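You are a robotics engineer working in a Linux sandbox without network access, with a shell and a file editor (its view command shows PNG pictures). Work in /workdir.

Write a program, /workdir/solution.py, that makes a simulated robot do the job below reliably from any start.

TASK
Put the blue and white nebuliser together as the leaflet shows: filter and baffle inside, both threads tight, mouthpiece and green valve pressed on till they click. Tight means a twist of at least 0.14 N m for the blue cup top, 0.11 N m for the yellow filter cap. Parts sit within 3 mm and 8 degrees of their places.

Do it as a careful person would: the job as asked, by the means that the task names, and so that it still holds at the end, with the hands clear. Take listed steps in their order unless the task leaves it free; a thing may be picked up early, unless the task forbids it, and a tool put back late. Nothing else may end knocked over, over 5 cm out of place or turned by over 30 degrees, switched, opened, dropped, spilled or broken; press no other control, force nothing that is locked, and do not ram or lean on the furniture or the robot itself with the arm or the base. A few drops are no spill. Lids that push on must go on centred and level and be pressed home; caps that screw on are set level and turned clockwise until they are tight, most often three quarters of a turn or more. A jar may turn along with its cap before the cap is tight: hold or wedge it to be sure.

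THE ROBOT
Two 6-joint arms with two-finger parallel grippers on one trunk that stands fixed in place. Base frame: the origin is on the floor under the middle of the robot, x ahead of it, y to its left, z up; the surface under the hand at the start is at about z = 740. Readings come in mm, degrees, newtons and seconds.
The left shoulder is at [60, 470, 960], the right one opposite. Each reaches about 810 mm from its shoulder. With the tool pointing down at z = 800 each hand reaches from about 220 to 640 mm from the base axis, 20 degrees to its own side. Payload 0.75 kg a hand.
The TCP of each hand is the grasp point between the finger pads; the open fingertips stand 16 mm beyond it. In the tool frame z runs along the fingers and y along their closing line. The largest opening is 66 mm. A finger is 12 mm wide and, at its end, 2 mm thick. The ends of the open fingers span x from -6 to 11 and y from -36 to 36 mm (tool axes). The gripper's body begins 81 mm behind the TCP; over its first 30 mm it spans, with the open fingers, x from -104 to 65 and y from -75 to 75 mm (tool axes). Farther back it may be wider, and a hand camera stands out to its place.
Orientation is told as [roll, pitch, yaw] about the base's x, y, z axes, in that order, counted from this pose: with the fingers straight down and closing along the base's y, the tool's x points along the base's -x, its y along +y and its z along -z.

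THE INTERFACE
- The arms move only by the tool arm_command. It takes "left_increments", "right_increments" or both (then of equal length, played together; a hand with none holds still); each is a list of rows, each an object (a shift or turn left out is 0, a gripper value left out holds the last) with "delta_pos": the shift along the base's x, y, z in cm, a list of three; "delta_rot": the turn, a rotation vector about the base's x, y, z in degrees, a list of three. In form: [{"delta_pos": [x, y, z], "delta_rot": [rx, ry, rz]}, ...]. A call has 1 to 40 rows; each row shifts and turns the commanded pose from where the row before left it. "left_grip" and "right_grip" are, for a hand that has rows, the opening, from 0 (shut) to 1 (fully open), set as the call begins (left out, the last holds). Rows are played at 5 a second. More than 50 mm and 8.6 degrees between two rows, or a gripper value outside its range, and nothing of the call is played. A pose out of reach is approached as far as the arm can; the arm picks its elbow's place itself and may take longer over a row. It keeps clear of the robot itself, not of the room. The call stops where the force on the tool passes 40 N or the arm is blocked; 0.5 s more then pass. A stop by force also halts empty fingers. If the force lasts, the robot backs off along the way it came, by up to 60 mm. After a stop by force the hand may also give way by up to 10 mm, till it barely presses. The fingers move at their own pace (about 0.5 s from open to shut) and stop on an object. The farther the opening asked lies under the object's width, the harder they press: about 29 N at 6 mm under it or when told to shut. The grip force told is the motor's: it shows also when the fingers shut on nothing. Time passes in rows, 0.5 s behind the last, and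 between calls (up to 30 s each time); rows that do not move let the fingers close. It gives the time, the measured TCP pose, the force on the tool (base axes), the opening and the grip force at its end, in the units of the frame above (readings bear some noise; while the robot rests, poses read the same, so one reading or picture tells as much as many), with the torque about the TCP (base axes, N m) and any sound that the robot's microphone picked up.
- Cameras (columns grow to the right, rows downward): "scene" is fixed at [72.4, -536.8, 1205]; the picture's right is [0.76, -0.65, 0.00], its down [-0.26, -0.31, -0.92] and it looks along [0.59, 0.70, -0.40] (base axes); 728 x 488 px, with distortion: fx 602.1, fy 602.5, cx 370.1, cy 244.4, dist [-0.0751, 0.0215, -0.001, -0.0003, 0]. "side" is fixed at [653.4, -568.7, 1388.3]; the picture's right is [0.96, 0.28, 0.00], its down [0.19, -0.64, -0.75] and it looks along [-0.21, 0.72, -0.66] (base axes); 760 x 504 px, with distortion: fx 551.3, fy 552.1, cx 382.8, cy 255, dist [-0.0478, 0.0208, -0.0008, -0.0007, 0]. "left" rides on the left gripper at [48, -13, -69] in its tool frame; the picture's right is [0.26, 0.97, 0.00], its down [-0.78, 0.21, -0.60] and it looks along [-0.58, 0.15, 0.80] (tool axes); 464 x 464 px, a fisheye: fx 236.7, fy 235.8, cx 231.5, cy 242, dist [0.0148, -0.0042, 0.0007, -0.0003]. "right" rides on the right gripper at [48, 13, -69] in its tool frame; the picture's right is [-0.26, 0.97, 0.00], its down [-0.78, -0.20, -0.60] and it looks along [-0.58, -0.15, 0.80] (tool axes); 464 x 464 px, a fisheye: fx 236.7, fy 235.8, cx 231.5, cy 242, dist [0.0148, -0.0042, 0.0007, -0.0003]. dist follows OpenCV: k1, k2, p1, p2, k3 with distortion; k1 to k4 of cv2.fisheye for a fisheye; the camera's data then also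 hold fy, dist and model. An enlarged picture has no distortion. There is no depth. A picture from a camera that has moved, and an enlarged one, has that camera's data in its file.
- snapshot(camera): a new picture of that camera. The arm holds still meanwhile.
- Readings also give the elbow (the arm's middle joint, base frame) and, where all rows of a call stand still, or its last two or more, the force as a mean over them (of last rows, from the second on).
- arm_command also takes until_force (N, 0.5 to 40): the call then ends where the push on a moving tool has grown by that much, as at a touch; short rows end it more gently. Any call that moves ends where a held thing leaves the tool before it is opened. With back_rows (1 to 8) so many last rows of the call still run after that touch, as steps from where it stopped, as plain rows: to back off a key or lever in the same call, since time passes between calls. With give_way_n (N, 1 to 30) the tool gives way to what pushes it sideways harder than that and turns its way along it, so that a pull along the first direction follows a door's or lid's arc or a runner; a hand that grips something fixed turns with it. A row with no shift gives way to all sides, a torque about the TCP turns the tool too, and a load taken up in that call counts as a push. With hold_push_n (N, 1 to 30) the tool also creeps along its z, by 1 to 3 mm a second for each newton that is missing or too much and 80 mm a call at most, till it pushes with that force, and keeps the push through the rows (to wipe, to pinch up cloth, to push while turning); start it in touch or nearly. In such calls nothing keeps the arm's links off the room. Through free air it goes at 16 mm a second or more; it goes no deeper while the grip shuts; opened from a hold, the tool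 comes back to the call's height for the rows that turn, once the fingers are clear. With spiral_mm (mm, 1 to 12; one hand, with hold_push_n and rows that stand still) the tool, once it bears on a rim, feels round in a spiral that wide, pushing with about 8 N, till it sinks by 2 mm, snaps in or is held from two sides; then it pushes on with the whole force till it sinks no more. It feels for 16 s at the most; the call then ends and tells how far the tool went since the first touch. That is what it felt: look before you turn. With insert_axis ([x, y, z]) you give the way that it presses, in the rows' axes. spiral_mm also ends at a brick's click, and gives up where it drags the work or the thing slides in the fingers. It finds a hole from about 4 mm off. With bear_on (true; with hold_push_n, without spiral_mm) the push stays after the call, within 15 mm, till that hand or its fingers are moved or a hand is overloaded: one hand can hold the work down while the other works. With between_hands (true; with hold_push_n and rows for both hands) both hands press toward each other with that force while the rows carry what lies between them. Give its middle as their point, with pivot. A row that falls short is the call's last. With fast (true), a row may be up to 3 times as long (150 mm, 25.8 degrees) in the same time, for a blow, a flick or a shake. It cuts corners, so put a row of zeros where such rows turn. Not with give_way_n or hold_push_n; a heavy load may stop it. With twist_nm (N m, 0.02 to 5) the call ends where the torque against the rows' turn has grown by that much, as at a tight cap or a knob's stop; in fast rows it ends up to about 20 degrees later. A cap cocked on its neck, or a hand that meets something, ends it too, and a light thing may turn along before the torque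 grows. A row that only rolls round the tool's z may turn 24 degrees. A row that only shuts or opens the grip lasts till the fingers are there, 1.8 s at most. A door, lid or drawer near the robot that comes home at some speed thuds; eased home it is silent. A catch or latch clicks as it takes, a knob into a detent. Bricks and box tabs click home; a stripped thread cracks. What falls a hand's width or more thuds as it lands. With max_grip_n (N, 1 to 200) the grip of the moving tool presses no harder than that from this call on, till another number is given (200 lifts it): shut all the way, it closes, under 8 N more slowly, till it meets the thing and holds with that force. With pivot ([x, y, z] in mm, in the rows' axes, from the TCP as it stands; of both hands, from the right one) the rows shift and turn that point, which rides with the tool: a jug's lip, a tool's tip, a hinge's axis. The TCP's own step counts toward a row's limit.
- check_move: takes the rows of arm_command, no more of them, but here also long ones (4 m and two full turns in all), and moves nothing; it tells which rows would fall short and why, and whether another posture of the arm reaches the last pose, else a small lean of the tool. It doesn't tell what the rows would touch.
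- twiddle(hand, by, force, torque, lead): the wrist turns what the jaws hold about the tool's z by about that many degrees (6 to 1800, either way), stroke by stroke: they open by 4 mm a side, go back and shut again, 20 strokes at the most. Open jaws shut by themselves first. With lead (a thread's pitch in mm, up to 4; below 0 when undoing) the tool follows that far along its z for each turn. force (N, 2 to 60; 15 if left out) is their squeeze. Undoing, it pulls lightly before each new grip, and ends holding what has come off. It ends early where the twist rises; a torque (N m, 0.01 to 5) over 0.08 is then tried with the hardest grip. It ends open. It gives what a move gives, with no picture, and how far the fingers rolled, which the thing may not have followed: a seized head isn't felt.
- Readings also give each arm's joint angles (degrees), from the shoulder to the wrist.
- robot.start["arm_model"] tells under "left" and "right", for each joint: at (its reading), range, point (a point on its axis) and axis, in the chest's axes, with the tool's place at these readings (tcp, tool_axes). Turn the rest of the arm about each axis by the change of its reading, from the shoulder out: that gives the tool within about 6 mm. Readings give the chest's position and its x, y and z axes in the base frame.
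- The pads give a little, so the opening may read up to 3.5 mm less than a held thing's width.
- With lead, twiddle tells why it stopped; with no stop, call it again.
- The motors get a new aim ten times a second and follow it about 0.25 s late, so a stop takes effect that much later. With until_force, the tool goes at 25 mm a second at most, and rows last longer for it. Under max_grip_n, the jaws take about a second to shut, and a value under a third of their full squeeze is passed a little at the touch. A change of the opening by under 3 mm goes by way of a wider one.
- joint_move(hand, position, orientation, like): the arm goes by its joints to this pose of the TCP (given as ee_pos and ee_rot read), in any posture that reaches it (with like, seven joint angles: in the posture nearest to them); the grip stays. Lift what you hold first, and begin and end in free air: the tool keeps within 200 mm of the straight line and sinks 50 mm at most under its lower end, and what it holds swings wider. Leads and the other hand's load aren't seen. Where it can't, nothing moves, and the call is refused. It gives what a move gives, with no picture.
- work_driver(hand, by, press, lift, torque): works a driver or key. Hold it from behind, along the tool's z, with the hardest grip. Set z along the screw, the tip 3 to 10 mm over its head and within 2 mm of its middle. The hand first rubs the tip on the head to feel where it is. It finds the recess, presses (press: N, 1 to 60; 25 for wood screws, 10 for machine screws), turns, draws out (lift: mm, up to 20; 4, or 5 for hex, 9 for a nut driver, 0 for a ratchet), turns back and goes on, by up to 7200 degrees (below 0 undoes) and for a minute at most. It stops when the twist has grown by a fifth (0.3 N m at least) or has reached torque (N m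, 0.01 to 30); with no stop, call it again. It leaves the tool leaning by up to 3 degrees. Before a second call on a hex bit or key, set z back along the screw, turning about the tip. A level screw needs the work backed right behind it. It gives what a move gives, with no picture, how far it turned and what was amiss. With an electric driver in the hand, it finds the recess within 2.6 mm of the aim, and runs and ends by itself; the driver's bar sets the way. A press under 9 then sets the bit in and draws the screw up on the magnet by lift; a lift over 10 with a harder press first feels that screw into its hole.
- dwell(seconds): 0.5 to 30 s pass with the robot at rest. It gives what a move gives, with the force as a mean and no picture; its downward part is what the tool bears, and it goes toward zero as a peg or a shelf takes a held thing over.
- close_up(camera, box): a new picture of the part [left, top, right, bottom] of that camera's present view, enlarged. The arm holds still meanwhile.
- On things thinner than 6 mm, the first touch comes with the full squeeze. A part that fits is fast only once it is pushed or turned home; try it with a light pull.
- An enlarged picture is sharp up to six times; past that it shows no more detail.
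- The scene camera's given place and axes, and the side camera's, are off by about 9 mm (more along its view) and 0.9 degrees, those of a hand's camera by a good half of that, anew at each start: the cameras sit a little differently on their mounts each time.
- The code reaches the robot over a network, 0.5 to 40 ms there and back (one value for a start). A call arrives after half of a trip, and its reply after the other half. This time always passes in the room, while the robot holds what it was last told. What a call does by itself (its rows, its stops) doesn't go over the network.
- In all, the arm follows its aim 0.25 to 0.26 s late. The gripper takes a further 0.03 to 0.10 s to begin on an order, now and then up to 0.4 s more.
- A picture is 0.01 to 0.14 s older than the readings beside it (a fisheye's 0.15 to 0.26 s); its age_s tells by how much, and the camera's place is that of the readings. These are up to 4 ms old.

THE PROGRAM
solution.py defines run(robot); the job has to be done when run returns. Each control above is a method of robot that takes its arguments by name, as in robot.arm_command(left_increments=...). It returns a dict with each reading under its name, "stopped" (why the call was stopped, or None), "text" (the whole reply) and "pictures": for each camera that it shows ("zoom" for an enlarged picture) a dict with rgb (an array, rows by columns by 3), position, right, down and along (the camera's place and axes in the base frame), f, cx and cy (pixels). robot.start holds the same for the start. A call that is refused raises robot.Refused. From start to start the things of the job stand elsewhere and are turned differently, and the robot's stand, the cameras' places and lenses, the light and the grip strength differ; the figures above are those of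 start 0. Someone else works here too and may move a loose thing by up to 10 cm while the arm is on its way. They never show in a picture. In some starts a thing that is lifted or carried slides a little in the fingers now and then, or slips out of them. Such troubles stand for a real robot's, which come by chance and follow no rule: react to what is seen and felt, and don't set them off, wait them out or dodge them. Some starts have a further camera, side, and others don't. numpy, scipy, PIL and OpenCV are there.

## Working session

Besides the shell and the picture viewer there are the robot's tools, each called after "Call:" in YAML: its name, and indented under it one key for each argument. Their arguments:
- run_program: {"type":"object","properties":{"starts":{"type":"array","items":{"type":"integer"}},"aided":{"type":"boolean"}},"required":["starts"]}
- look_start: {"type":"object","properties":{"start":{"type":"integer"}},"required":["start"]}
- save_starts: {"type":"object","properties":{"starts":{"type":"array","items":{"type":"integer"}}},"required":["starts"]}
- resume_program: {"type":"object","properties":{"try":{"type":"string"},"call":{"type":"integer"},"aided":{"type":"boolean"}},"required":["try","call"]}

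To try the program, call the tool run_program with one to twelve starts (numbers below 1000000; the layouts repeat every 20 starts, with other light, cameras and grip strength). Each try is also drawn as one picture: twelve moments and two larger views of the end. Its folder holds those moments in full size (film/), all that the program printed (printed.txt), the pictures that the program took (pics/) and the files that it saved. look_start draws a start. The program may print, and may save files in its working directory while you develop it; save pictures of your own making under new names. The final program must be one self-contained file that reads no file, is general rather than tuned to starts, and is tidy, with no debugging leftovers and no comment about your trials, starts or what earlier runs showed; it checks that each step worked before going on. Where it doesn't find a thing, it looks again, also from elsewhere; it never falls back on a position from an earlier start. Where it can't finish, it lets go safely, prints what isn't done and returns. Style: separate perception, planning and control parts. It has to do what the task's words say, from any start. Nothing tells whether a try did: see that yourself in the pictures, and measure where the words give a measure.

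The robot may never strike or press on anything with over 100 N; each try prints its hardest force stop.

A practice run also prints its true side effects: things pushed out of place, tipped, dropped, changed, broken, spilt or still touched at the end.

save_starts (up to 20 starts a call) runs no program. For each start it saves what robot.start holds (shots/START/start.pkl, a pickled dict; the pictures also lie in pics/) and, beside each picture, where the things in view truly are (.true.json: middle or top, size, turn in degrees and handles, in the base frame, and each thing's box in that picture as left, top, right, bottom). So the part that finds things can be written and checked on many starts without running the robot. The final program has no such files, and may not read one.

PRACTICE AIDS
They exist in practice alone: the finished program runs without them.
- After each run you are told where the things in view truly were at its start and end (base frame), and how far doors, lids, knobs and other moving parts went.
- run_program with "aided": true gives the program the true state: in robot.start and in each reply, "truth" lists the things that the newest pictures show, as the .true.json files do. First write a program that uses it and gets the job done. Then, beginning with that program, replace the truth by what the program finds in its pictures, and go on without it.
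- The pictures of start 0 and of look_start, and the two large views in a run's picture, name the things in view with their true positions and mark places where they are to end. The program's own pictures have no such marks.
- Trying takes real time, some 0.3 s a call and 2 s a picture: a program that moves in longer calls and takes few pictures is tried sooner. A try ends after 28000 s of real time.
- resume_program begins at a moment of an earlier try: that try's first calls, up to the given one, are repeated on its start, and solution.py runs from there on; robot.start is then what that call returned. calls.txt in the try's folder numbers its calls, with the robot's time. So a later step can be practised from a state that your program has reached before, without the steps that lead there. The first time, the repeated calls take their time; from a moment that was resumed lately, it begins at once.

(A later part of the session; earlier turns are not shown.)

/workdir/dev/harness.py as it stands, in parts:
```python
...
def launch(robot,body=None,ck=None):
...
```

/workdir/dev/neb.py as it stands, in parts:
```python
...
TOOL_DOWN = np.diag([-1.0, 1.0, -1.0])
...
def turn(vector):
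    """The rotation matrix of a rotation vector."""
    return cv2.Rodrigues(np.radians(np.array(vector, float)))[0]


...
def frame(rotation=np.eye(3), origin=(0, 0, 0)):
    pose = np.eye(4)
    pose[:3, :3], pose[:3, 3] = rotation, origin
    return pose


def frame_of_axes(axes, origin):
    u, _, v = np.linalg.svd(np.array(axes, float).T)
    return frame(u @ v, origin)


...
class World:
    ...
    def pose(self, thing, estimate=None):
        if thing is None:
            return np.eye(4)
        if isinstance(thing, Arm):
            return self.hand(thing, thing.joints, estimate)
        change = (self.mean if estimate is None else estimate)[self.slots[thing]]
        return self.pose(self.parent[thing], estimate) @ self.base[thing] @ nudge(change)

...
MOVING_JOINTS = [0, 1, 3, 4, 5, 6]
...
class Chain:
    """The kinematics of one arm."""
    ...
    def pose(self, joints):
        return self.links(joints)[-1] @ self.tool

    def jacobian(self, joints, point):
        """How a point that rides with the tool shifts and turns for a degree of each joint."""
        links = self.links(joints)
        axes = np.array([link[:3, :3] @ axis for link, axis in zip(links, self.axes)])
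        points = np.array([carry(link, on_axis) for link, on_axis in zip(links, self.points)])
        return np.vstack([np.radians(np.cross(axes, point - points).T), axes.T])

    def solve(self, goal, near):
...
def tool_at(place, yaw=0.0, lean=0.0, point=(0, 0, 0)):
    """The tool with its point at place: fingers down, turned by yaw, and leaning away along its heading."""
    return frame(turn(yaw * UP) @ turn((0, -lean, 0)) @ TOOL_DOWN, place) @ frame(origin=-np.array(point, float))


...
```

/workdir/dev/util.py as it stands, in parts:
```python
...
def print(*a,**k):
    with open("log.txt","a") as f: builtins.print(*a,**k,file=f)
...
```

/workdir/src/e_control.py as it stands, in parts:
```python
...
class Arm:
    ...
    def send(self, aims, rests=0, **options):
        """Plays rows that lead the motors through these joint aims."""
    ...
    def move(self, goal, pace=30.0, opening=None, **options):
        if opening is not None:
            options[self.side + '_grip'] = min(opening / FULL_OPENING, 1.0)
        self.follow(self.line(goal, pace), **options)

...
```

```bash
cd /workdir; ls runs; ls runs/011_start3; cat runs/011_start3/log.txt | sed -n '60,260p' | cut -c1-210
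```

```text
002_start0
003_start0
004_start16
004_start6
004_start9
005_start0
006_start16
006_start3
006_start6
007_start3
007_start6
008_start3
009_start3
010_start3
011_start3
calls.txt
ck_cap_hover.pkl
ck_cap_on.pkl
ck_dragged.pkl
ck_filter.pkl
ck_filter_hover.pkl
film
film.png
log.pkl
log.txt
ov
pics
printed.txt
solution.py
LOOK #51 right () 0.2s err [ 0.1  0.2 -0.2 -2.1  1.4 -1.8 -0.1 -0.  -0.   0.2  0.   0.2 -0.   0.  -0. ]
     +filter     sh 0.44 sc 0.73 [ 504.4 -210.6  766.5] yaw 0.1 in right [ 3.8 -0.2 29. ] tilt [-0.5  0.3] TRUE [ 508. -205.  766.] yaw -90.0 tilt 0
     +cap        sh 0.43 sc 0.86 [ 582.4 -212.3  743.7] yaw -0.0  TRUE [ 586. -205.  744.] yaw -90.0 tilt 0
  #52 61.9 r 7 [510.5, -202.4, 868.4] [2.6, -0.3, -2.4] F [0.4, 0.8, -1.9] T [0.05, -0.08, -0.05] w 14.6 33.0  
  #53 64.7 r 11 [361.4, -48.8, 869.1] [2.0, -0.2, -1.8] F [-2.2, -3.3, -0.7] T [0.1, -0.05, -0.02] w 14.6 33.1  
  #54 65.4 r 1 [361.5, -48.7, 869.2] [2.0, -0.2, -1.8] F [-2.6, -2.9, 0.1] T [0.04, 0.01, 0.01] w 14.6 33.1  
LOOK #55 right ('compressor',) 0.2s err [ 0.1  0.2 -0.2 -2.1  1.4 -1.7 -0.1  0.  -0.1  0.   0.1  0.1  0.  -0.   0. ]
     +compressor sh 0.73 sc 0.93 [362.7  -5.8 740. ] yaw -102.5  TRUE [364.  -2. 740.] yaw -102.0 tilt 0
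     +filter     sh 0.44 sc 0.60 [360.  -55.7 839.2] yaw 0.4 in right [ 3.8 -0.2 29. ] tilt [-0.7  0.3] TRUE [362. -52. 839.] yaw -90.0 tilt 1
  #56 67.2 r 5 [361.3, -52.2, 853.4] [2.0, 1.5, -2.0] F [-1.0, 0.7, 1.6] T [-0.09, 0.03, 0.01] w 14.6 32.8  
  #57 68.0 r 1 [361.3, -52.3, 853.1] [2.0, 1.5, -2.0] F [0.3, -0.6, 1.1] T [-0.07, 0.0, 0.02] w 14.6 32.8  
LOOK #58 right ('compressor',) 0.2s err [ 0.1  0.2 -0.2 -2.1  1.4 -1.8 -0.1  0.  -0.1 -0.1  0.1 -0.  -0.  -0.  -0. ]
     +compressor sh 0.64 sc 0.94 [362.7  -5.8 740. ] yaw -102.5  TRUE [364.  -2. 740.] yaw -102.0 tilt 0
     +filter     sh 0.44 sc 0.60 [358.8 -59.2 823.3] yaw 0.3 in right [ 3.9 -0.2 29. ] tilt [-0.7  0.3] TRUE [361. -55. 823.] yaw -90.0 tilt 1
  #59 69.3 r 3 [360.9, -50.1, 848.7] [2.0, 0.7, -2.5] F [0.7, 0.5, 1.3] T [-0.08, 0.08, 0.01] w 14.6 32.7  
  #60 70.1 r 1 [360.9, -50.1, 848.5] [2.0, 0.7, -2.5] F [0.3, 0.6, 1.6] T [-0.03, 0.09, -0.01] w 14.6 33.7  
LOOK #61 right ('compressor',) 0.2s err [ 0.2  0.2 -0.2 -2.1  1.4 -1.7 -0.1  0.  -0.1  0.   0.  -0.  -0.  -0.   0. ]
     +compressor sh 0.61 sc 0.94 [362.7  -5.8 740. ] yaw -102.5  TRUE [364.  -2. 740.] yaw -102.0 tilt 0
     +filter     sh 0.44 sc 0.59 [358.7 -57.  818.7] yaw -0.2 in right [ 3.9 -0.2 28.9] tilt [-0.8  0.3] TRUE [361. -53. 818.] yaw -90.0 tilt 1
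  #62 71.3 r 2 [361.3, -50.2, 847.2] [1.9, 0.5, -2.6] F [0.4, -1.0, 1.3] T [-0.04, 0.08, -0.05] w 14.6 33.0  
  #63 72.3 r 2 [361.6, -50.1, 845.3] [1.8, 0.5, -2.5] F [-1.6, -1.4, 1.0] T [-0.02, 0.05, -0.03] w 14.6 33.3  
  #64 73.3 r 2 [362.3, -48.8, 845.1] [2.2, 0.3, -2.6] F [-0.1, -1.0, 0.6] T [0.0, -0.02, 0.04] w 14.6 33.1  
  #65 74.2 r 2 [360.6, -49.7, 845.0] [1.8, 0.7, -2.5] F [-0.9, -0.5, 1.2] T [0.04, -0.11, 0.0] w 14.6 33.5  
        filter [50.6  6.9 75.2] tilt [-0.9  0.5] ([361.0, -53.0, 827.0], [815.0, 839.0], -90.0, 1)
CHECKPOINT filter_hover 65
  #66 75.4 r 3 [361.8, -49.4, 840.1] [1.8, 0.5, -2.5] F [-0.7, -0.8, 0.6] T [-0.06, 0.05, -0.01] w 14.6 32.9  
        filter [50.   8.  70.3] tilt [-0.8  0.3] ([362.0, -52.0, 822.0], [810.0, 834.0], -90.0, 1)
  #67 76.1 r 1 [361.9, -49.0, 839.3] [1.9, 0.4, -2.5] F [-0.7, -0.2, 1.3] T [-0.08, 0.11, 0.02] w 14.6 33.4  
       0.8 filter [49.5  8.1 69.5] tilt [-0.7  0.3] ([362.0, -52.0, 821.0], [809.0, 834.0], -90.0, 1)
  #68 76.9 r 1 [362.0, -48.7, 838.0] [1.9, 0.2, -2.4] F [-1.5, -1.6, 0.9] T [-0.04, 0.13, 0.01] w 14.6 33.1  
       1.3 filter [49.2  8.2 68.2] tilt [-0.7  0.1] ([362.0, -52.0, 820.0], [808.0, 832.0], -90.0, 1)
  #69 77.6 r 1 [362.0, -48.7, 837.5] [2.0, 0.2, -2.4] F [-1.3, -1.4, 1.1] T [-0.12, 0.11, -0.01] w 14.6 33.0  
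       0.5 filter [49.1  8.2 67.7] tilt [-0.6  0.1] ([362.0, -52.0, 820.0], [807.0, 832.0], -90.0, 1)
  #70 78.4 r 1 [361.9, -48.9, 836.7] [2.0, 0.2, -2.4] F [-1.8, -2.3, 2.4] T [-0.1, 0.12, 0.01] w 14.6 33.2  
       0.8 filter [49.4  8.1 66.9] tilt [-0.6  0.1] ([362.0, -52.0, 819.0], [807.0, 831.0], -90.0, 1)
  #71 79.1 r 1 [361.9, -48.9, 836.5] [2.0, 0.2, -2.4] F [-1.1, -1.8, 1.8] T [-0.1, 0.07, 0.01] w 14.6 33.3  
       0.2 filter [49.4  8.1 66.7] tilt [-0.6  0.1] ([362.0, -52.0, 819.0], [806.0, 831.0], -90.0, 1)
  #72 79.9 r 1 [361.6, -49.3, 833.1] [1.9, 0.2, -2.3] F [0.6, 0.6, 1.8] T [-0.07, -0.01, -0.02] w 14.6 33.1  
       3.4 filter [49.9  7.9 63.3] tilt [-0.7  0.1] ([362.0, -52.0, 815.0], [803.0, 827.0], -90.0, 1)
  #73 80.6 r 1 [361.8, -49.7, 831.8] [1.9, 0.2, -2.3] F [0.1, -0.3, 10.4] T [-0.09, 0.11, 0.01] w 14.6 32.8  
       1.3 filter [50.2  8.2 62. ] tilt [-0.7  0.1] ([361.0, -52.0, 814.0], [802.0, 826.0], -90.0, 1)
  #74 81.4 r 1 [361.9, -49.6, 831.7] [2.0, 0.2, -2.3] F [0.6, 0.4, 11.5] T [-0.08, 0.11, 0.02] w 14.6 32.8  
LOOK #75 right () 0.2s err [ 0.2  0.2 -0.2 -2.1  1.4 -1.7 -0.1  0.   0.   0.2  0.  -0.1  0.  -0.   0. ]
     +compressor sh 0.43 sc 0.94 [362.9  -5.8 740. ] yaw -102.5  TRUE [364.  -2. 740.] yaw -102.0 tilt 0
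     -filter     sh 0.44 sc 0.14 [359.7 -56.4 802. ] yaw 0.1 in right [ 3.9 -0.2 28.9] tilt [-0.8  0.3] TRUE [361. -52. 802.] yaw -90.0 tilt 1
  #76 82.3 r 1 [362.0, -49.5, 832.1] [2.1, 0.2, -2.3] F [-2.1, -0.8, -2.1] T [0.07, 0.03, -0.01] w 14.6 33.3  
  #77 83.3 r 1 [362.0, -49.4, 832.5] [2.1, 0.1, -2.3] F [-1.1, -1.2, -0.9] T [0.08, -0.05, 0.0] w 30.5 0.0 {'right_grip': 0.45} 
  #78 85.0 r 6 [364.9, -45.3, 866.6] [2.8, -0.1, -1.6] F [0.8, -0.4, -1.0] T [0.05, -0.03, 0.01] w 30.5 0.0  
  #79 85.8 r 1 [365.0, -45.2, 866.9] [2.8, -0.2, -1.6] F [0.6, 0.2, -2.1] T [0.06, -0.05, -0.03] w 30.5 0.1  
LOOK #80 right () 0.2s err [ 0.2  0.2 -0.1 -2.1  1.3 -1.7 -0.1  0.   0.  -0.  -0.   0.2  0.  -0.   0. ]
     +compressor sh 0.75 sc 0.93 [362.9  -5.9 740. ] yaw -102.5  TRUE [364.  -2. 740.] yaw -102.0 tilt 0
     +filter     sh 1.00 sc 0.66 [359.7 -56.3 802.3] yaw -102.5 in compressor [50.   7.9 62.3] tilt [-0.3 -0.1] TRUE [362. -52. 802.] yaw -90.0 tilt 0
CHECKPOINT filter 80
  #81 88.5 r 10 [469.8, -182.4, 881.3] [3.0, 0.5, -2.9] F [-2.6, -2.0, -0.3] T [0.0, -0.03, 0.02] w 30.5 0.0  
  #82 90.7 r 8 [585.9, -206.1, 835.9] [2.5, -0.1, -2.5] F [-6.9, -3.2, -0.6] T [0.07, -0.06, 0.0] w 55.6 0.1 {'right_grip': 0.85} 
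  #83 91.5 r 1 [586.1, -206.1, 836.0] [2.6, -0.1, -2.5] F [-6.5, -3.4, 0.1] T [0.08, -0.06, -0.01] w 55.6 0.1  
LOOK #84 right ('cap',) 0.2s err [ 0.2  0.2 -0.2 -2.1  1.4 -1.7 -0.1 -0.   0.   0.1 -0.   0.1  0.  -0.  -0. ]
     +cap        sh 1.00 sc 0.84 [ 582.6 -211.3  743.9] yaw -0.0  TRUE [ 586. -205.  744.] yaw -90.0 tilt 0
  #85 93.4 r 6 [583.6, -205.6, 794.6] [2.4, 0.1, -2.1] F [1.4, 0.8, 1.5] T [-0.04, 0.11, 0.0] w 55.6 0.0 {'right_grip': 0.85} 
  #86 94.2 r 1 [583.5, -205.6, 794.3] [2.4, 0.1, -2.1] F [0.8, 0.1, 0.6] T [-0.01, 0.08, 0.03] w 55.6 0.1  
LOOK #87 right ('cap',) 0.2s err [ 0.2  0.2 -0.2 -2.1  1.4 -1.7 -0.1 -0.  -0.  -0.1 -0.1 -0.  -0.  -0.   0. ]
     +cap        sh 1.00 sc 0.84 [ 582.6 -211.2  743.9] yaw -0.0  TRUE [ 586. -205.  744.] yaw -90.0 tilt 0
  #88 96.1 r 6 [590.6, -201.7, 778.1] [2.7, -1.1, -2.8] F [3.0, 1.4, 0.7] T [-0.07, 0.03, -0.01] w 55.6 0.1  
  #89 97.5 r 4 [579.8, -207.8, 762.7] [1.1, 1.2, -2.8] F [1.1, 1.0, 0.0] T [-0.02, 0.08, 0.02] w 55.6 0.1  
  #90 98.6 r 3 [585.8, -203.7, 768.1] [2.4, -0.5, -2.9] F [4.7, 2.9, -2.2] T [-0.01, 0.02, -0.03] w 55.6 0.0  
  #91 99.6 r 2 [586.4, -205.3, 770.2] [1.9, -0.6, -2.7] F [-0.7, -0.2, -0.4] T [0.06, -0.05, -0.01] w 55.6 0.1  
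  #92 100.5 r 2 [588.4, -201.8, 770.5] [2.9, -1.2, -2.8] F [3.9, 2.8, -0.8] T [-0.09, 0.07, 0.02] w 55.6 0.0  
  #93 101.5 r 2 [586.2, -205.7, 773.2] [1.6, -0.4, -2.6] F [-0.4, -0.4, -1.3] T [0.05, -0.08, 0.0] w 55.6 0.0  
  #94 102.4 r 2 [587.0, -203.1, 771.3] [2.4, -0.8, -2.7] F [7.8, 3.6, -1.4] T [-0.09, 0.02, 0.01] w 55.6 0.0  
before grip [ 0.8  1.4 10.6]
  #95 103.9 r 1 [587.0, -203.0, 771.6] [2.4, -0.8, -2.7] F [0.9, 0.5, -0.8] T [0.01, -0.04, 0.03] w 30.8 33.1 {'right_grip': 0.0} 
  #96 105.6 r 6 [590.5, -200.1, 795.8] [3.0, -1.1, -2.6] F [4.7, 2.6, -2.1] T [0.01, -0.09, 0.0] w 30.8 33.4  
  #97 106.4 r 1 [590.6, -200.1, 796.1] [3.0, -1.1, -2.6] F [3.7, 2.1, -2.1] T [0.01, -0.1, -0.01] w 30.8 32.8  
LOOK #98 right () 0.2s err [ 0.2  0.2 -0.2 -2.1  1.4 -1.7 -0.1 -0.  -0.   0.   0.   0.   0.  -0.  -0. ]
     +cap        sh 0.62 sc 0.87 [ 586.4 -206.8  769. ] yaw -0.0 in right [ 2.9 -0.2 25.7] tilt [-1.2 -0. ] TRUE [ 589. -201.  769.] yaw -90.0 tilt 1
  #99 108.6 r 7 [591.7, -198.6, 877.9] [2.9, -1.0, -2.2] F [-5.1, -3.0, -0.2] T [0.0, -0.05, -0.02] w 30.8 33.3  
  #100 111.7 r 13 [357.6, -53.2, 863.3] [0.8, 1.7, -2.5] F [4.0, 3.5, -0.4] T [-0.05, 0.03, 0.03] w 30.8 32.9  
  #101 112.5 r 1 [357.6, -53.2, 863.5] [0.8, 1.7, -2.5] F [2.4, 3.6, -0.5] T [-0.05, 0.05, -0.01] w 30.8 32.7  
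LOOK #102 right ('compressor',) 0.2s err [ 0.2  0.2 -0.2 -2.2  1.4 -1.7 -0.1 -0.  -0.  -0.   0.   0.  -0.  -0.   0. ]
     +compressor sh 0.58 sc 0.94 [362.9  -5.5 740. ] yaw -102.5  TRUE [364.  -2. 740.] yaw -102.0 tilt 0
     +cap        sh 0.62 sc 0.90 [356.2 -60.3 836.8] yaw 0.3 in right [ 2.9 -0.1 25.8] tilt [-1.4 -0.2] TRUE [358. -56. 837.] yaw -89.0 tilt 2
  #103 113.9 r 3 [362.2, -50.5, 866.3] [2.2, 1.0, -3.2] F [3.0, 4.7, -1.4] T [-0.07, 0.0, 0.02] w 30.8 33.0  
  #104 114.6 r 1 [362.0, -50.3, 866.9] [2.3, 0.9, -3.2] F [2.6, 5.0, -0.3] T [-0.08, 0.01, 0.01] w 30.8 33.3  
LOOK #105 right ('compressor',) 0.2s err [ 0.2  0.2 -0.2 -2.2  1.4 -1.7 -0.1 -0.  -0.1 -0.  -0.1  0.1  0.  -0.  -0. ]
     +compressor sh 0.62 sc 0.94 [362.8  -5.5 740. ] yaw -102.5  TRUE [364.  -2. 740.] yaw -102.0 tilt 0
     -filter     sh 0.17 sc 0.09 [359.7 -56.  802.2] yaw -102.5 in compressor [50.   7.9 62.2] tilt [-0.3 -0.1] TRUE [362. -52. 802.] yaw -90.0 tilt 0
     +cap        sh 0.62 sc 0.89 [361.  -56.9 839.9] yaw -0.4 in right [ 2.9 -0.1 25.9] tilt [-1.5 -0.2] TRUE [363. -53. 840.] yaw -90.0 tilt 1
  #106 116.2 r 4 [359.3, -49.3, 858.4] [2.2, 1.1, -2.6] F [0.2, -0.3, 1.8] T [-0.08, 0.05, 0.04] w 30.8 32.5  
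  #107 117.0 r 1 [359.2, -49.4, 858.2] [2.2, 1.1, -2.6] F [-0.4, 0.9, 1.3] T [-0.07, 0.05, 0.03] w 30.8 33.1  
LOOK #108 right ('compressor',) 0.2s err [ 0.2  0.2 -0.2 -2.2  1.4 -1.7 -0.1 -0.  -0.   0.   0.1 -0.1  0.  -0.  -0. ]
     +compressor sh 0.56 sc 0.94 [362.9  -5.6 740. ] yaw -102.5  TRUE [364.  -2. 740.] yaw -102.0 tilt 0
     +cap        sh 0.62 sc 0.91 [358.  -55.8 831.3] yaw 0.3 in right [ 2.9 -0.1 25.9] tilt [-1.5 -0.2] TRUE [360. -52. 832.] yaw -89.0 tilt 1
  #109 118.1 r 2 [359.2, -49.1, 855.9] [2.0, 0.8, -2.0] F [0.6, -0.3, 1.8] T [-0.06, 0.09, -0.04] w 30.8 32.7  
  #110 119.0 r 2 [361.7, -49.7, 855.9] [1.9, 0.1, -2.0] F [0.8, 0.8, 0.5] T [-0.04, 0.04, -0.02] w 30.8 32.9  
  #111 120.0 r 2 [358.8, -51.6, 855.0] [1.4, 0.9, -2.1] F [-0.3, -1.9, 0.3] T [0.04, -0.1, 0.01] w 30.8 33.5  
  #112 120.9 r 2 [362.2, -48.9, 854.8] [2.1, -0.1, -1.9] F [-1.0, -1.3, 0.5] T [-0.04, 0.06, -0.01] w 30.8 33.0  
        cap [48.9  9.4 87.9] tilt [-0.1  0.5] ([363.0, -52.0, 842.0], [829.0, 856.0], -89.0, 0)
  #113 122.3 r 4 [360.2, -49.4, 847.0] [2.2, 0.4, -2.0] F [0.0, 0.6, 1.0] T [-0.11, 0.04, 0.03] w 30.8 33.3  
        cap [49.8  7.3 80.1] tilt [-0.1  1. ] ([361.0, -52.0, 834.0], [821.0, 848.0], -89.0, 0)
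  #114 123.7 r 4 [360.7, -50.2, 839.8] [2.0, 0.2, -2.0] F [-0.1, 0.2, 0.2] T [-0.08, 0.07, 0.03] w 30.8 33.3  
        cap [50.5  8.  72.9] tilt [-0.3  0.8] ([361.0, -53.0, 827.0], [813.0, 841.0], -89.0, 0)
CHECKPOINT cap_hover 114
  #115 124.4 r 1 [360.5, -50.4, 838.0] [2.0, 0.2, -2.0] F [-0.4, 0.4, 0.8] T [-0.02, 0.1, 0.0] w 30.8 32.9  
       1.8 cap [50.8  7.9 71.1] tilt [-0.3  0.8] ([361.0, -53.0, 825.0], [812.0, 839.0], -89.0, 0)
  #116 125.2 r 1 [360.8, -49.8, 836.5] [2.0, 0.1, -2.0] F [0.1, 1.5, 1.3] T [-0.07, 0.06, -0.02] w 30.8 33.1  
       1.5 cap [50.1  8.1 69.6] tilt [-0.3  0.7] ([362.0, -53.0, 824.0], [810.0, 837.0], -89.0, 0)
  #117 125.9 r 1 [360.6, -49.9, 835.1] [2.0, 0.2, -2.0] F [-0.4, 1.3, -0.2] T [-0.05, 0.08, -0.02] w 30.8 32.8  
       1.4 cap [50.3  7.8 68.2] tilt [-0.3  0.8] ([362.0, -53.0, 822.0], [809.0, 836.0], -89.0, 0)
  #118 126.7 r 1 [360.8, -49.9, 834.4] [2.0, 0.2, -2.0] F [0.7, 0.3, 1.2] T [-0.01, 0.07, 0.0] w 30.8 32.8  
       0.7 cap [50.2  8.  67.5] tilt [-0.3  0.8] ([362.0, -53.0, 822.0], [808.0, 835.0], -89.0, 0)
  #119 127.4 r 1 [360.6, -49.9, 833.7] [2.0, 0.2, -2.0] F [0.0, 0.7, 5.0] T [-0.02, 0.11, -0.05] w 30.8 33.4  
       0.7 cap [50.3  7.8 66.8] tilt [-0.3  0.8] ([361.0, -53.0, 821.0], [807.0, 834.0], -89.0, 0)
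  #120 128.2 r 1 [360.6, -49.9, 833.6] [2.0, 0.2, -2.0] F [-0.6, -0.6, 6.9] T [-0.03, 0.11, -0.04] w 30.8 32.9  
       0.1 cap [50.3  7.8 66.7] tilt [-0.3  0.8] ([361.0, -53.0, 821.0], [807.0, 834.0], -89.0, 0)
  #121 128.9 r 1 [360.7, -49.9, 833.6] [2.0, 0.2, -2.0] F [-1.6, -2.1, 8.5] T [0.06, 0.0, 0.0] w 30.8 33.0  
       0.0 cap [50.2  7.9 66.7] tilt [-0.3  0.8] ([361.0, -53.0, 821.0], [807.0, 834.0], -89.0, 0)
  #122 129.7 r 1 [360.7, -49.9, 833.6] [2.0, 0.2, -2.0] F [2.6, 2.7, 13.5] T [0.02, 0.1, 0.0] w 30.8 33.4  
       0.0 cap [50.2  7.9 66.7] tilt [-0.3  0.8] ([361.0, -53.0, 821.0], [807.0, 834.0], -89.0, 0)
  #123 130.4 r 1 [360.7, -49.9, 833.5] [2.0, 0.2, -2.0] F [1.8, 2.3, 13.3] T [-0.05, 0.13, -0.03] w 30.8 32.8  
LOOK #124 right () 0.2s err [ 0.2  0.2 -0.2 -2.2  1.4 -1.7 -0.1  0.  -0.1  0.   0.2 -0.1  0.  -0.  -0. ]
     +compressor sh 0.41 sc 0.94 [362.9  -5.8 740. ] yaw -102.5  TRUE [364.  -2. 740.] yaw -102.0 tilt 0
     +cap        sh 0.62 sc 0.86 [359.8 -56.2 806.7] yaw 1.0 in right [ 2.9 -0.1 25.9] tilt [-1.5 -0.2] TRUE [361. -53. 807.] yaw -89.0 tilt 0
CHECKPOINT cap_on 124
```

```bash
cd /workdir; cat > dev/joints.py <<'EOF'
import sys,pickle; sys.path.insert(0,'/workdir/dev')
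from neb import *
np.set_printoptions(suppress=True,precision=2,linewidth=220,floatmode='fixed',sign=' ')
def load(run,side):
    L=pickle.load(open('/workdir/runs/%s/log.pkl'%run,'rb'))
    st=L[0][2]; ch=Chain(st['arm_model'][side],frame_of_axes(st['chest axes'],st['chest position']))
    def rd(r):
        R=Rotation.from_euler('xyz',r[side+'_ee_rot'],degrees=True).as_matrix()@TOOL_DOWN
        return ch.solve(frame(R,r[side+'_ee_pos']),np.array(r[side+'_joint angles'])[MOVING_JOINTS])
    q=rd(st); cmd=ch.pose(q); cmd[:3,:3]=TOOL_DOWN; out=[]; a=q
    for i,(n,k,r) in enumerate(L):
        if n!='arm_command' or side+'_increments' not in k: continue
        A=[]
        for row in k[side+'_increments']:
            cmd=frame(turn(row.get('delta_rot',(0,0,0)))@cmd[:3,:3],cmd[:3,3]+10*np.array(row.get('delta_pos',(0,0,0))))
            a=ch.solve(cmd,a); A.append(a)
        q=rd(r); J=ch.jacobian(q,ch.pose(q)[:3,3])
        tau=np.degrees(J[:3].T@np.array(r[side+'_wrist_force']))/1000+J[3:].T@np.array(r[side+'_torque'])
        out.append((i,np.array(A),q,tau,r))
    return ch,out
if __name__=='__main__':
    ch,out=load(sys.argv[1],sys.argv[2]); pq=None
    for i,A,q,tau,r in out:
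        if pq is not None and int(sys.argv[3])<=i<=int(sys.argv[4]): print('%3d %2d'%(i,len(A)),'dq',q-pq,'lead',A[-1]-q,'tau',tau)
        pq=q
EOF
python3 dev/joints.py 011_start3 right 30 124
```

```text
 30  1 dq [-0.01 -0.04  0.08  0.05 -0.12 -0.03] lead [-0.03  0.15 -0.01  0.13 -0.82  0.49] tau [ 0.22 -0.10  0.52  0.03  0.48 -0.02]
 32 11 dq [-24.06   0.14  -0.55   1.67   0.08 -25.08] lead [-0.37  0.06  0.17  0.31 -1.01 -0.39] tau [-0.23 -0.39  0.79 -0.11  0.75  0.01]
 33  1 dq [-0.01  0.03 -0.06 -0.00  0.02 -0.01] lead [-0.36  0.03  0.23  0.31 -1.03 -0.38] tau [ 0.33  0.52  1.26  0.07  0.73  0.02]
 35  7 dq [-4.33  7.10 -1.23 -0.51 -5.98 -4.39] lead [-0.16  0.21 -0.11 -0.13 -1.46  0.04] tau [-0.56  0.37  1.08 -0.23  0.76  0.01]
 36  1 dq [ 0.01 -0.02  0.04 -0.06 -0.11  0.03] lead [-0.17  0.24 -0.15 -0.08 -1.36  0.02] tau [-0.21  0.44  1.30 -0.09  0.89  0.01]
 38  6 dq [ 0.36  3.55  2.30  0.04 -5.38  0.76] lead [ 0.08  0.60 -0.01 -0.11 -0.92  0.34] tau [ 0.14 -0.67 -0.50  0.08 -0.08 -0.01]
 39  1 dq [ 0.01  0.00  0.03  0.00 -0.04  0.00] lead [ 0.07  0.60 -0.05 -0.11 -0.88  0.34] tau [-0.10 -0.64 -0.59 -0.04 -0.16 -0.01]
 41  4 dq [-0.32  1.86 -2.13 -0.27 -0.85 -0.52] lead [-0.06  0.53 -0.56  0.09 -0.93  0.10] tau [ 0.24  0.36  1.25 -0.00  0.87 -0.02]
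 42  4 dq [ 0.02  0.93  0.81  1.17  0.58 -0.14] lead [-0.08  0.40  0.16  0.04 -1.08  0.26] tau [ 0.14 -0.34 -0.03  0.02  0.18  0.02]
 43  2 dq [-0.01 -0.15 -0.08 -0.81 -1.45  0.25] lead [-0.07 -1.27  0.16 -0.06 -0.96 -0.00] tau [ 0.32  0.02 -1.23  0.15 -0.87  0.01]
 44  2 dq [ 0.03 -0.08  0.15  0.81  0.66 -0.06] lead [-0.10 -1.20  0.00  0.09 -0.63  0.08] tau [ 0.06  0.46 -0.49  0.02 -0.60  0.02]
 45  2 dq [ 0.01 -0.03  0.01 -0.57 -0.95 -0.24] lead [-0.11 -1.15 -0.00 -0.32 -0.96  0.30] tau [ 0.11 -0.22 -0.79  0.06 -0.46 -0.01]
 46  2 dq [-0.05 -0.05  0.10  0.46  0.39  0.13] lead [-0.06 -1.12 -0.10 -0.16 -0.25  0.19] tau [ 0.21 -0.13 -1.17  0.04 -0.91 -0.03]
 47  2 dq [ 0.03  0.01 -0.03 -0.66 -0.31 -0.25] lead [-0.09 -1.12 -0.06 -0.27 -0.77  0.43] tau [ 0.28 -0.28 -1.39  0.11 -0.91  0.00]
 48  1 dq [ 0.01 -0.00 -0.05 -0.26  0.07  0.15] lead [-0.09 -1.12 -0.02 -0.00 -0.84  0.28] tau [ 0.09 -0.12 -0.31  0.09 -0.24  0.02]
 49  6 dq [-0.00 -1.72 -1.38  0.04  3.05 -0.13] lead [-0.09 -1.57 -0.31 -0.04 -0.69  0.41] tau [ 0.36  1.00  0.29  0.10 -0.22  0.01]
 50  1 dq [-0.03 -0.02 -0.02  0.10 -0.01 -0.08] lead [-0.05 -1.55 -0.29 -0.14 -0.68  0.50] tau [ 0.01  1.14  0.50 -0.04 -0.11 -0.02]
 52  7 dq [-0.02 -5.59 -4.35  0.04 10.05  0.32] lead [-0.04 -1.84  0.18 -0.19 -1.03  0.20] tau [ 0.20  0.83  0.24  0.10 -0.23  0.05]
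 53 11 dq [24.10 -1.41  2.39 -1.12 -1.13 23.83] lead [-0.03  0.31 -0.29  0.11 -0.48  0.16] tau [-0.09  0.61  1.26 -0.01  0.68  0.02]
 54  1 dq [-0.00  0.02 -0.06 -0.00  0.04 -0.00] lead [-0.03  0.29 -0.23  0.11 -0.52  0.16] tau [ 0.23  0.27  1.09  0.10  0.75 -0.01]
 56  5 dq [-0.76  1.22  1.00  1.53 -1.23 -1.11] lead [-0.10  0.09  0.77  0.21 -1.25  0.21] tau [ 0.64 -0.73 -0.35  0.21  0.10 -0.01]
 57  1 dq [-0.01  0.01  0.05  0.00 -0.06 -0.01] lead [-0.09  0.08  0.72  0.20 -1.19  0.22] tau [-0.29 -0.48 -0.16 -0.15  0.11 -0.02]
 59  3 dq [ 0.44  0.31  0.32 -0.71 -1.12  1.16] lead [ 0.14  0.25  0.64 -0.14 -1.40  0.28] tau [-0.13 -0.65 -0.51 -0.03 -0.06 -0.01]
 60  1 dq [ 0.00  0.02  0.01  0.00 -0.03 -0.00] lead [ 0.14  0.24  0.63 -0.14 -1.37  0.28] tau [ 0.04 -0.82 -0.58  0.09 -0.06  0.01]
 62  2 dq [ 0.04  0.11  0.06 -0.24 -0.21  0.23] lead [ 0.09  0.13  0.57  0.00 -1.47  0.05] tau [-0.52 -0.53 -0.11 -0.11  0.18  0.05]
 63  2 dq [ 0.00  0.26 -0.09 -0.06 -0.09 -0.08] lead [ 0.09 -0.12  0.66  0.06 -1.60  0.13] tau [ 0.22 -0.23  0.41  0.12  0.46  0.03]
 64  2 dq [ 0.00  0.00  0.05  0.06 -0.50  0.07] lead [ 0.09 -0.12  0.61  0.42 -1.28  0.07] tau [-0.22 -0.22  0.09 -0.12  0.16 -0.04]
 65  2 dq [ 0.05  0.05 -0.07  0.11  0.58 -0.08] lead [ 0.04 -0.18  0.68  0.30 -0.90  0.15] tau [ 0.23 -0.61 -0.14  0.02  0.09 -0.00]
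 66  3 dq [-0.02  0.50  0.08 -0.17 -0.69  0.02] lead [ 0.07 -0.02  0.81 -0.16 -1.60  0.12] tau [ 0.04 -0.11  0.24  0.03  0.29  0.01]
 67  1 dq [ 0.03  0.05  0.08 -0.03 -0.27  0.03] lead [ 0.04  0.09  0.85 -0.13 -1.61  0.09] tau [ 0.25 -0.47 -0.06  0.12  0.24 -0.02]
 68  1 dq [ 0.07  0.09  0.10 -0.18 -0.30  0.04] lead [-0.04  0.05  0.83  0.05 -1.58  0.05] tau [ 0.16 -0.09  0.54  0.12  0.54 -0.01]
 69  1 dq [-0.02 -0.01  0.13  0.06 -0.20 -0.05] lead [-0.02  0.15  0.81 -0.02 -1.68  0.11] tau [ 0.11 -0.18  0.45  0.06  0.54  0.01]
 70  1 dq [-0.00  0.02  0.12  0.00 -0.15 -0.01] lead [-0.01  0.11  0.82 -0.02 -1.74  0.12] tau [ 0.07 -0.73  0.40  0.05  0.72 -0.01]
 71  1 dq [ 0.00  0.02  0.01  0.00 -0.03 -0.00] lead [-0.01  0.12  0.93 -0.02 -1.86  0.12] tau [-0.07 -0.55  0.28 -0.03  0.53 -0.01]
 72  1 dq [ 0.02  0.24  0.25 -0.05 -0.41 -0.07] lead [-0.03  0.12  0.87  0.02 -1.33  0.19] tau [-0.09 -0.99 -0.72 -0.05 -0.13  0.02]
 73  1 dq [-0.04  0.07  0.14  0.00 -0.21 -0.05] lead [ 0.01  0.60  1.22  0.00 -1.53  0.24] tau [-0.12 -5.22 -2.71  0.02  0.12 -0.01]
 74  1 dq [-0.02 -0.02  0.06  0.06 -0.12 -0.05] lead [ 0.04  0.62  1.16 -0.06 -1.41  0.30] tau [-0.11 -5.91 -3.31  0.03 -0.07 -0.02]
 76  1 dq [-0.02 -0.06  0.03  0.06 -0.05 -0.05] lead [-0.02 -0.83  0.07  0.06 -1.21  0.04] tau [ 0.63  1.29  1.15  0.27  0.35  0.01]
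 77  1 dq [ 0.04 -0.06  0.02 -0.09 -0.02  0.08] lead [-0.06 -0.78  0.04  0.16 -1.18 -0.03] tau [ 0.10  0.58  0.68  0.03  0.23 -0.00]
 78  6 dq [-0.09 -2.08 -3.13  0.23  4.55 -0.76] lead [ 0.03 -1.93  0.48 -0.04 -1.19  0.43] tau [-0.45  0.45  0.19 -0.17 -0.08 -0.01]
 79  1 dq [ 0.03 -0.03 -0.00 -0.09 -0.02  0.06] lead [-0.00 -1.89  0.48  0.05 -1.17  0.37] tau [-0.22  0.97  0.39 -0.07 -0.16  0.03]
 81 10 dq [-19.78  -4.73   5.52   1.35   0.25 -18.93] lead [-0.21  0.03  0.15  0.13 -0.88  0.23] tau [-0.05  0.38  1.04 -0.07  0.63 -0.02]
 82  8 dq [ -8.06  25.19 -38.17  -0.72  13.09  -7.74] lead [-0.13 -0.50  1.06 -0.25 -1.35 -0.14] tau [ 0.14  1.21  1.86  0.05  1.44 -0.00]
 83  1 dq [-0.04  0.00 -0.02  0.09 -0.03 -0.05] lead [-0.09 -0.50  1.08 -0.34 -1.32 -0.09] tau [-0.08  0.76  1.58 -0.00  1.37  0.01]
 85  6 dq [ 0.18  2.18  3.71 -0.04 -5.61 -0.44] lead [ 0.22 -0.07  0.99 -0.32 -1.34  0.15] tau [ 0.05 -1.03 -0.75  0.05 -0.21  0.00]
 86  1 dq [ 0.00 -0.01  0.08  0.00 -0.07  0.00] lead [ 0.21 -0.06  0.92 -0.32 -1.27  0.15] tau [-0.13 -0.40 -0.30 -0.03 -0.08 -0.03]
 88  6 dq [ 0.15  2.75 -2.31 -0.33 -1.67  0.86] lead [ 0.09 -0.61  1.19 -0.11 -1.48  0.17] tau [-0.07 -0.96 -1.03 -0.05 -0.61  0.01]
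 89  4 dq [ 0.03  0.41  2.17 -0.30  0.20  0.10] lead [ 0.06 -0.38  0.56  0.03 -1.06  0.07] tau [ 0.25 -0.20 -0.32  0.09 -0.20 -0.02]
 90  3 dq [-0.00 -0.57  0.11  0.34 -1.65 -0.03] lead [ 0.07 -1.81  0.06  0.19 -0.60  0.12] tau [ 0.24  0.26 -0.85  0.10 -1.06  0.03]
 91  2 dq [-0.00 -0.06 -0.30 -0.50  0.52 -0.06] lead [ 0.07 -1.75  0.36 -0.08 -1.12  0.15] tau [ 0.07  0.30  0.24  0.06  0.07  0.01]
 92  2 dq [ 0.02 -0.08  0.13  0.61 -1.06 -0.08] lead [ 0.05 -1.66  0.23  0.10 -0.85  0.25] tau [ 0.45 -0.32 -0.96  0.10 -0.83 -0.02]
 93  2 dq [ 0.01  0.08 -0.73 -0.79  1.98  0.07] lead [ 0.04 -1.75  0.97 -0.06 -1.22  0.14] tau [-0.10  0.77  0.44 -0.03  0.02 -0.00]
 94  2 dq [ 0.02 -0.07  0.54  0.53 -1.21 -0.05] lead [ 0.02 -1.67  0.42  0.31 -0.91  0.20] tau [-0.17 -0.74 -1.88 -0.11 -1.65 -0.01]
 95  1 dq [ 0.01 -0.01 -0.04 -0.00  0.05  0.01] lead [ 0.01 -1.66  0.46  0.31 -0.96  0.19] tau [ 0.05  0.24 -0.08 -0.01 -0.24 -0.03]
 96  6 dq [-0.03 -1.05 -2.61  0.37  3.11 -0.11] lead [ 0.04 -2.24  0.72 -0.06 -0.93  0.30] tau [ 0.11  0.28 -0.81  0.01 -1.14 -0.00]
 97  1 dq [-0.00  0.01 -0.08 -0.00  0.07 -0.00] lead [ 0.04 -2.25  0.80 -0.06 -1.00  0.30] tau [ 0.11  0.46 -0.54  0.01 -0.92  0.00]
 99  7 dq [  0.09  -1.33 -13.07  -0.08  14.53   0.24] lead [-0.05 -1.92  3.55  0.03 -2.41 -0.01] tau [-0.23  0.56  1.07 -0.11  1.13  0.02]
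100 13 dq [ 27.38 -22.75  45.85  -0.09 -20.56  26.96] lead [ 0.18 -1.67  0.94  0.31 -1.22  0.54] tau [-0.59 -0.24 -1.38 -0.22 -0.98 -0.03]
101  1 dq [-0.00 -0.01 -0.01 -0.00  0.03  0.00] lead [ 0.18 -1.66  0.95  0.31 -1.25  0.53] tau [ 0.06 -0.09 -1.08  0.06 -0.79  0.01]
103  3 dq [-0.31 -0.31  0.01  0.22 -1.27  0.31] lead [-0.00 -1.75  0.98  0.30 -1.25  0.35] tau [ 0.18  0.26 -1.19  0.03 -1.05 -0.02]
104  1 dq [ 0.04 -0.13  0.12 -0.03 -0.13  0.05] lead [-0.05 -1.61  0.86  0.33 -1.12  0.30] tau [ 0.43 -0.29 -1.49  0.14 -1.04 -0.01]
106  4 dq [ 0.26  0.60  0.64  0.14 -1.03 -0.43] lead [ 0.22  0.08  0.99  0.24 -1.43 -0.03] tau [-0.13 -0.82 -0.38 -0.07  0.11 -0.04]
107  1 dq [ 0.00 -0.01  0.06  0.00 -0.05  0.00] lead [ 0.22  0.09  0.93  0.24 -1.38 -0.03] tau [ 0.47 -0.63 -0.43  0.16 -0.01 -0.03]
109  2 dq [ 0.16  0.23  0.04 -0.37 -0.26 -0.33] lead [ 0.06 -0.15  0.89 -0.29 -1.40  0.29] tau [-0.38 -0.84 -0.45 -0.06  0.07  0.04]
110  2 dq [-0.02 -0.02  0.03 -0.68 -0.33  0.21] lead [ 0.08 -0.13  0.86 -0.06 -1.28  0.07] tau [-0.11 -0.32 -0.43 -0.01 -0.17  0.02]
111  2 dq [-0.01  0.02  0.15  0.40  0.70 -0.04] lead [ 0.09 -0.15  0.70  0.33 -1.13  0.12] tau [-0.43 -0.07  0.35 -0.22  0.25 -0.01]
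112  2 dq [ 0.04  0.06 -0.07 -0.45 -1.14 -0.02] lead [ 0.05 -0.20  0.78  0.14 -1.51  0.14] tau [ 0.02 -0.02  0.42  0.03  0.39  0.01]
113  4 dq [-0.03  0.42  0.83  0.52 -1.05 -0.15] lead [ 0.09  0.18  0.66  0.39 -1.06  0.31] tau [ 0.21 -0.46 -0.32  0.03  0.01 -0.03]
114  4 dq [ 0.01  0.54  0.48 -0.29 -0.97  0.10] lead [ 0.08  0.18  0.62 -0.05 -1.07  0.20] tau [ 0.13 -0.01  0.02  0.03  0.09 -0.03]
115  1 dq [ 0.00  0.09  0.20  0.00 -0.29 -0.00] lead [ 0.07  0.24  0.54 -0.06 -1.05  0.21] tau [ 0.29 -0.35 -0.18  0.17  0.06  0.00]
116  1 dq [ 0.04  0.21 -0.09 -0.09 -0.19  0.08] lead [ 0.03  0.12  0.83  0.03 -1.16  0.14] tau [ 0.39 -0.74 -0.68  0.17 -0.17  0.02]
117  1 dq [-0.02  0.12  0.08  0.09 -0.13 -0.06] lead [ 0.05  0.22  0.68 -0.06 -1.22  0.20] tau [ 0.54  0.09 -0.12  0.24 -0.07  0.02]
118  1 dq [-0.02  0.08 -0.01  0.00 -0.08 -0.02] lead [ 0.07  0.25  0.76 -0.06 -1.28  0.23] tau [-0.20 -0.65 -0.50 -0.02 -0.09  0.00]
119  1 dq [ 0.02  0.04  0.08  0.00 -0.12  0.02] lead [ 0.05  0.29  0.68 -0.07 -1.24  0.21] tau [ 0.16 -2.57 -1.50  0.19 -0.06  0.05]
120  1 dq [ 0.00  0.01  0.01  0.00 -0.01 -0.00] lead [ 0.05  0.32  0.75 -0.07 -1.34  0.22] tau [ 0.03 -3.37 -1.58  0.13  0.22  0.04]
121  1 dq [-0.01  0.01 -0.02  0.00  0.01 -0.01] lead [ 0.06  0.55  0.95 -0.08 -1.22  0.23] tau [ 0.04 -4.11 -1.58  0.07  0.43 -0.00]
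122  1 dq [-0.00 -0.00  0.00  0.00 -0.00 -0.00] lead [ 0.06  0.88  1.16 -0.09 -1.20  0.23] tau [-0.28 -7.40 -4.93  0.06 -0.77  0.00]
123  1 dq [ 0.00  0.01  0.01  0.00 -0.01 -0.00] lead [ 0.06  0.87  1.15 -0.09 -1.19  0.23] tau [-0.09 -7.13 -4.54  0.12 -0.54  0.03]
```

```bash
cd /workdir; cat > solution.py <<'EOF'
import sys; sys.path.insert(0,'/workdir/dev')
from harness import *
def body(j):
    arm=j.right
    arm.move(tool_at((360,-50,900))); arm.move(tool_at((360,-50,870)),5)
    for k,step,n in ((3,.08,12),(4,.1,14),(0,.05,12),(2,.15,14),(1,.2,14)):
        e=np.eye(6)[k]
        for s in (1,-1,1):
            for i in range(n): arm.send([arm.aim+s*step*e])
        arm.send([arm.aim-n*step*e*(1-i/4) for i in (3,2,1,0)])
def run(robot): launch(robot,body)
EOF
```

```text
(no output)
```

Call:
run_program:
  starts: [3]
  aided: true

```text
start 3: the program ran to its end; ended at 160 s after 205 calls; force stops 0; side effects: none; picture: runs/012_start3/film.png
truly, at the start (base frame, mm): nebuliser compressor middle [525.0, -7.0, 776.0], turned -87.0 degrees; white air filter middle [505.0, -205.0, 756.0], turned -90.0 degrees; medicine cup middle [591.0, 153.0, 775.0], turned -91.0 degrees; orange baffle middle [509.0, 155.0, 769.0], turned -91.0 degrees; yellow filter cap middle [585.0, -205.0, 757.0], turned -90.0 degrees; blue cup top middle [511.0, 248.0, 764.0], turned -91.0 degrees; white mouthpiece middle [588.0, 246.0, 765.0], turned -91.0 degrees; green valve cap middle [552.0, 202.0, 752.0], turned -91.0 degrees; air filter tray middle [545.0, -205.0, 746.0], turned -90.0 degrees; nebuliser parts tray middle [552.0, 202.0, 748.0], turned -91.0 degrees
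truly, at the end (base frame, mm): nebuliser compressor middle [525.0, -7.0, 776.0], turned -87.0 degrees; white air filter middle [505.0, -205.0, 756.0], turned -90.0 degrees; medicine cup middle [591.0, 153.0, 775.0], turned -91.0 degrees; orange baffle middle [509.0, 155.0, 769.0], turned -91.0 degrees; yellow filter cap middle [585.0, -205.0, 757.0], turned -90.0 degrees; blue cup top middle [511.0, 248.0, 764.0], turned -91.0 degrees; white mouthpiece middle [588.0, 246.0, 765.0], turned -91.0 degrees; green valve cap middle [552.0, 202.0, 752.0], turned -91.0 degrees; air filter tray middle [545.0, -205.0, 746.0], turned -90.0 degrees; nebuliser parts tray middle [552.0, 202.0, 748.0], turned -91.0 degrees
```

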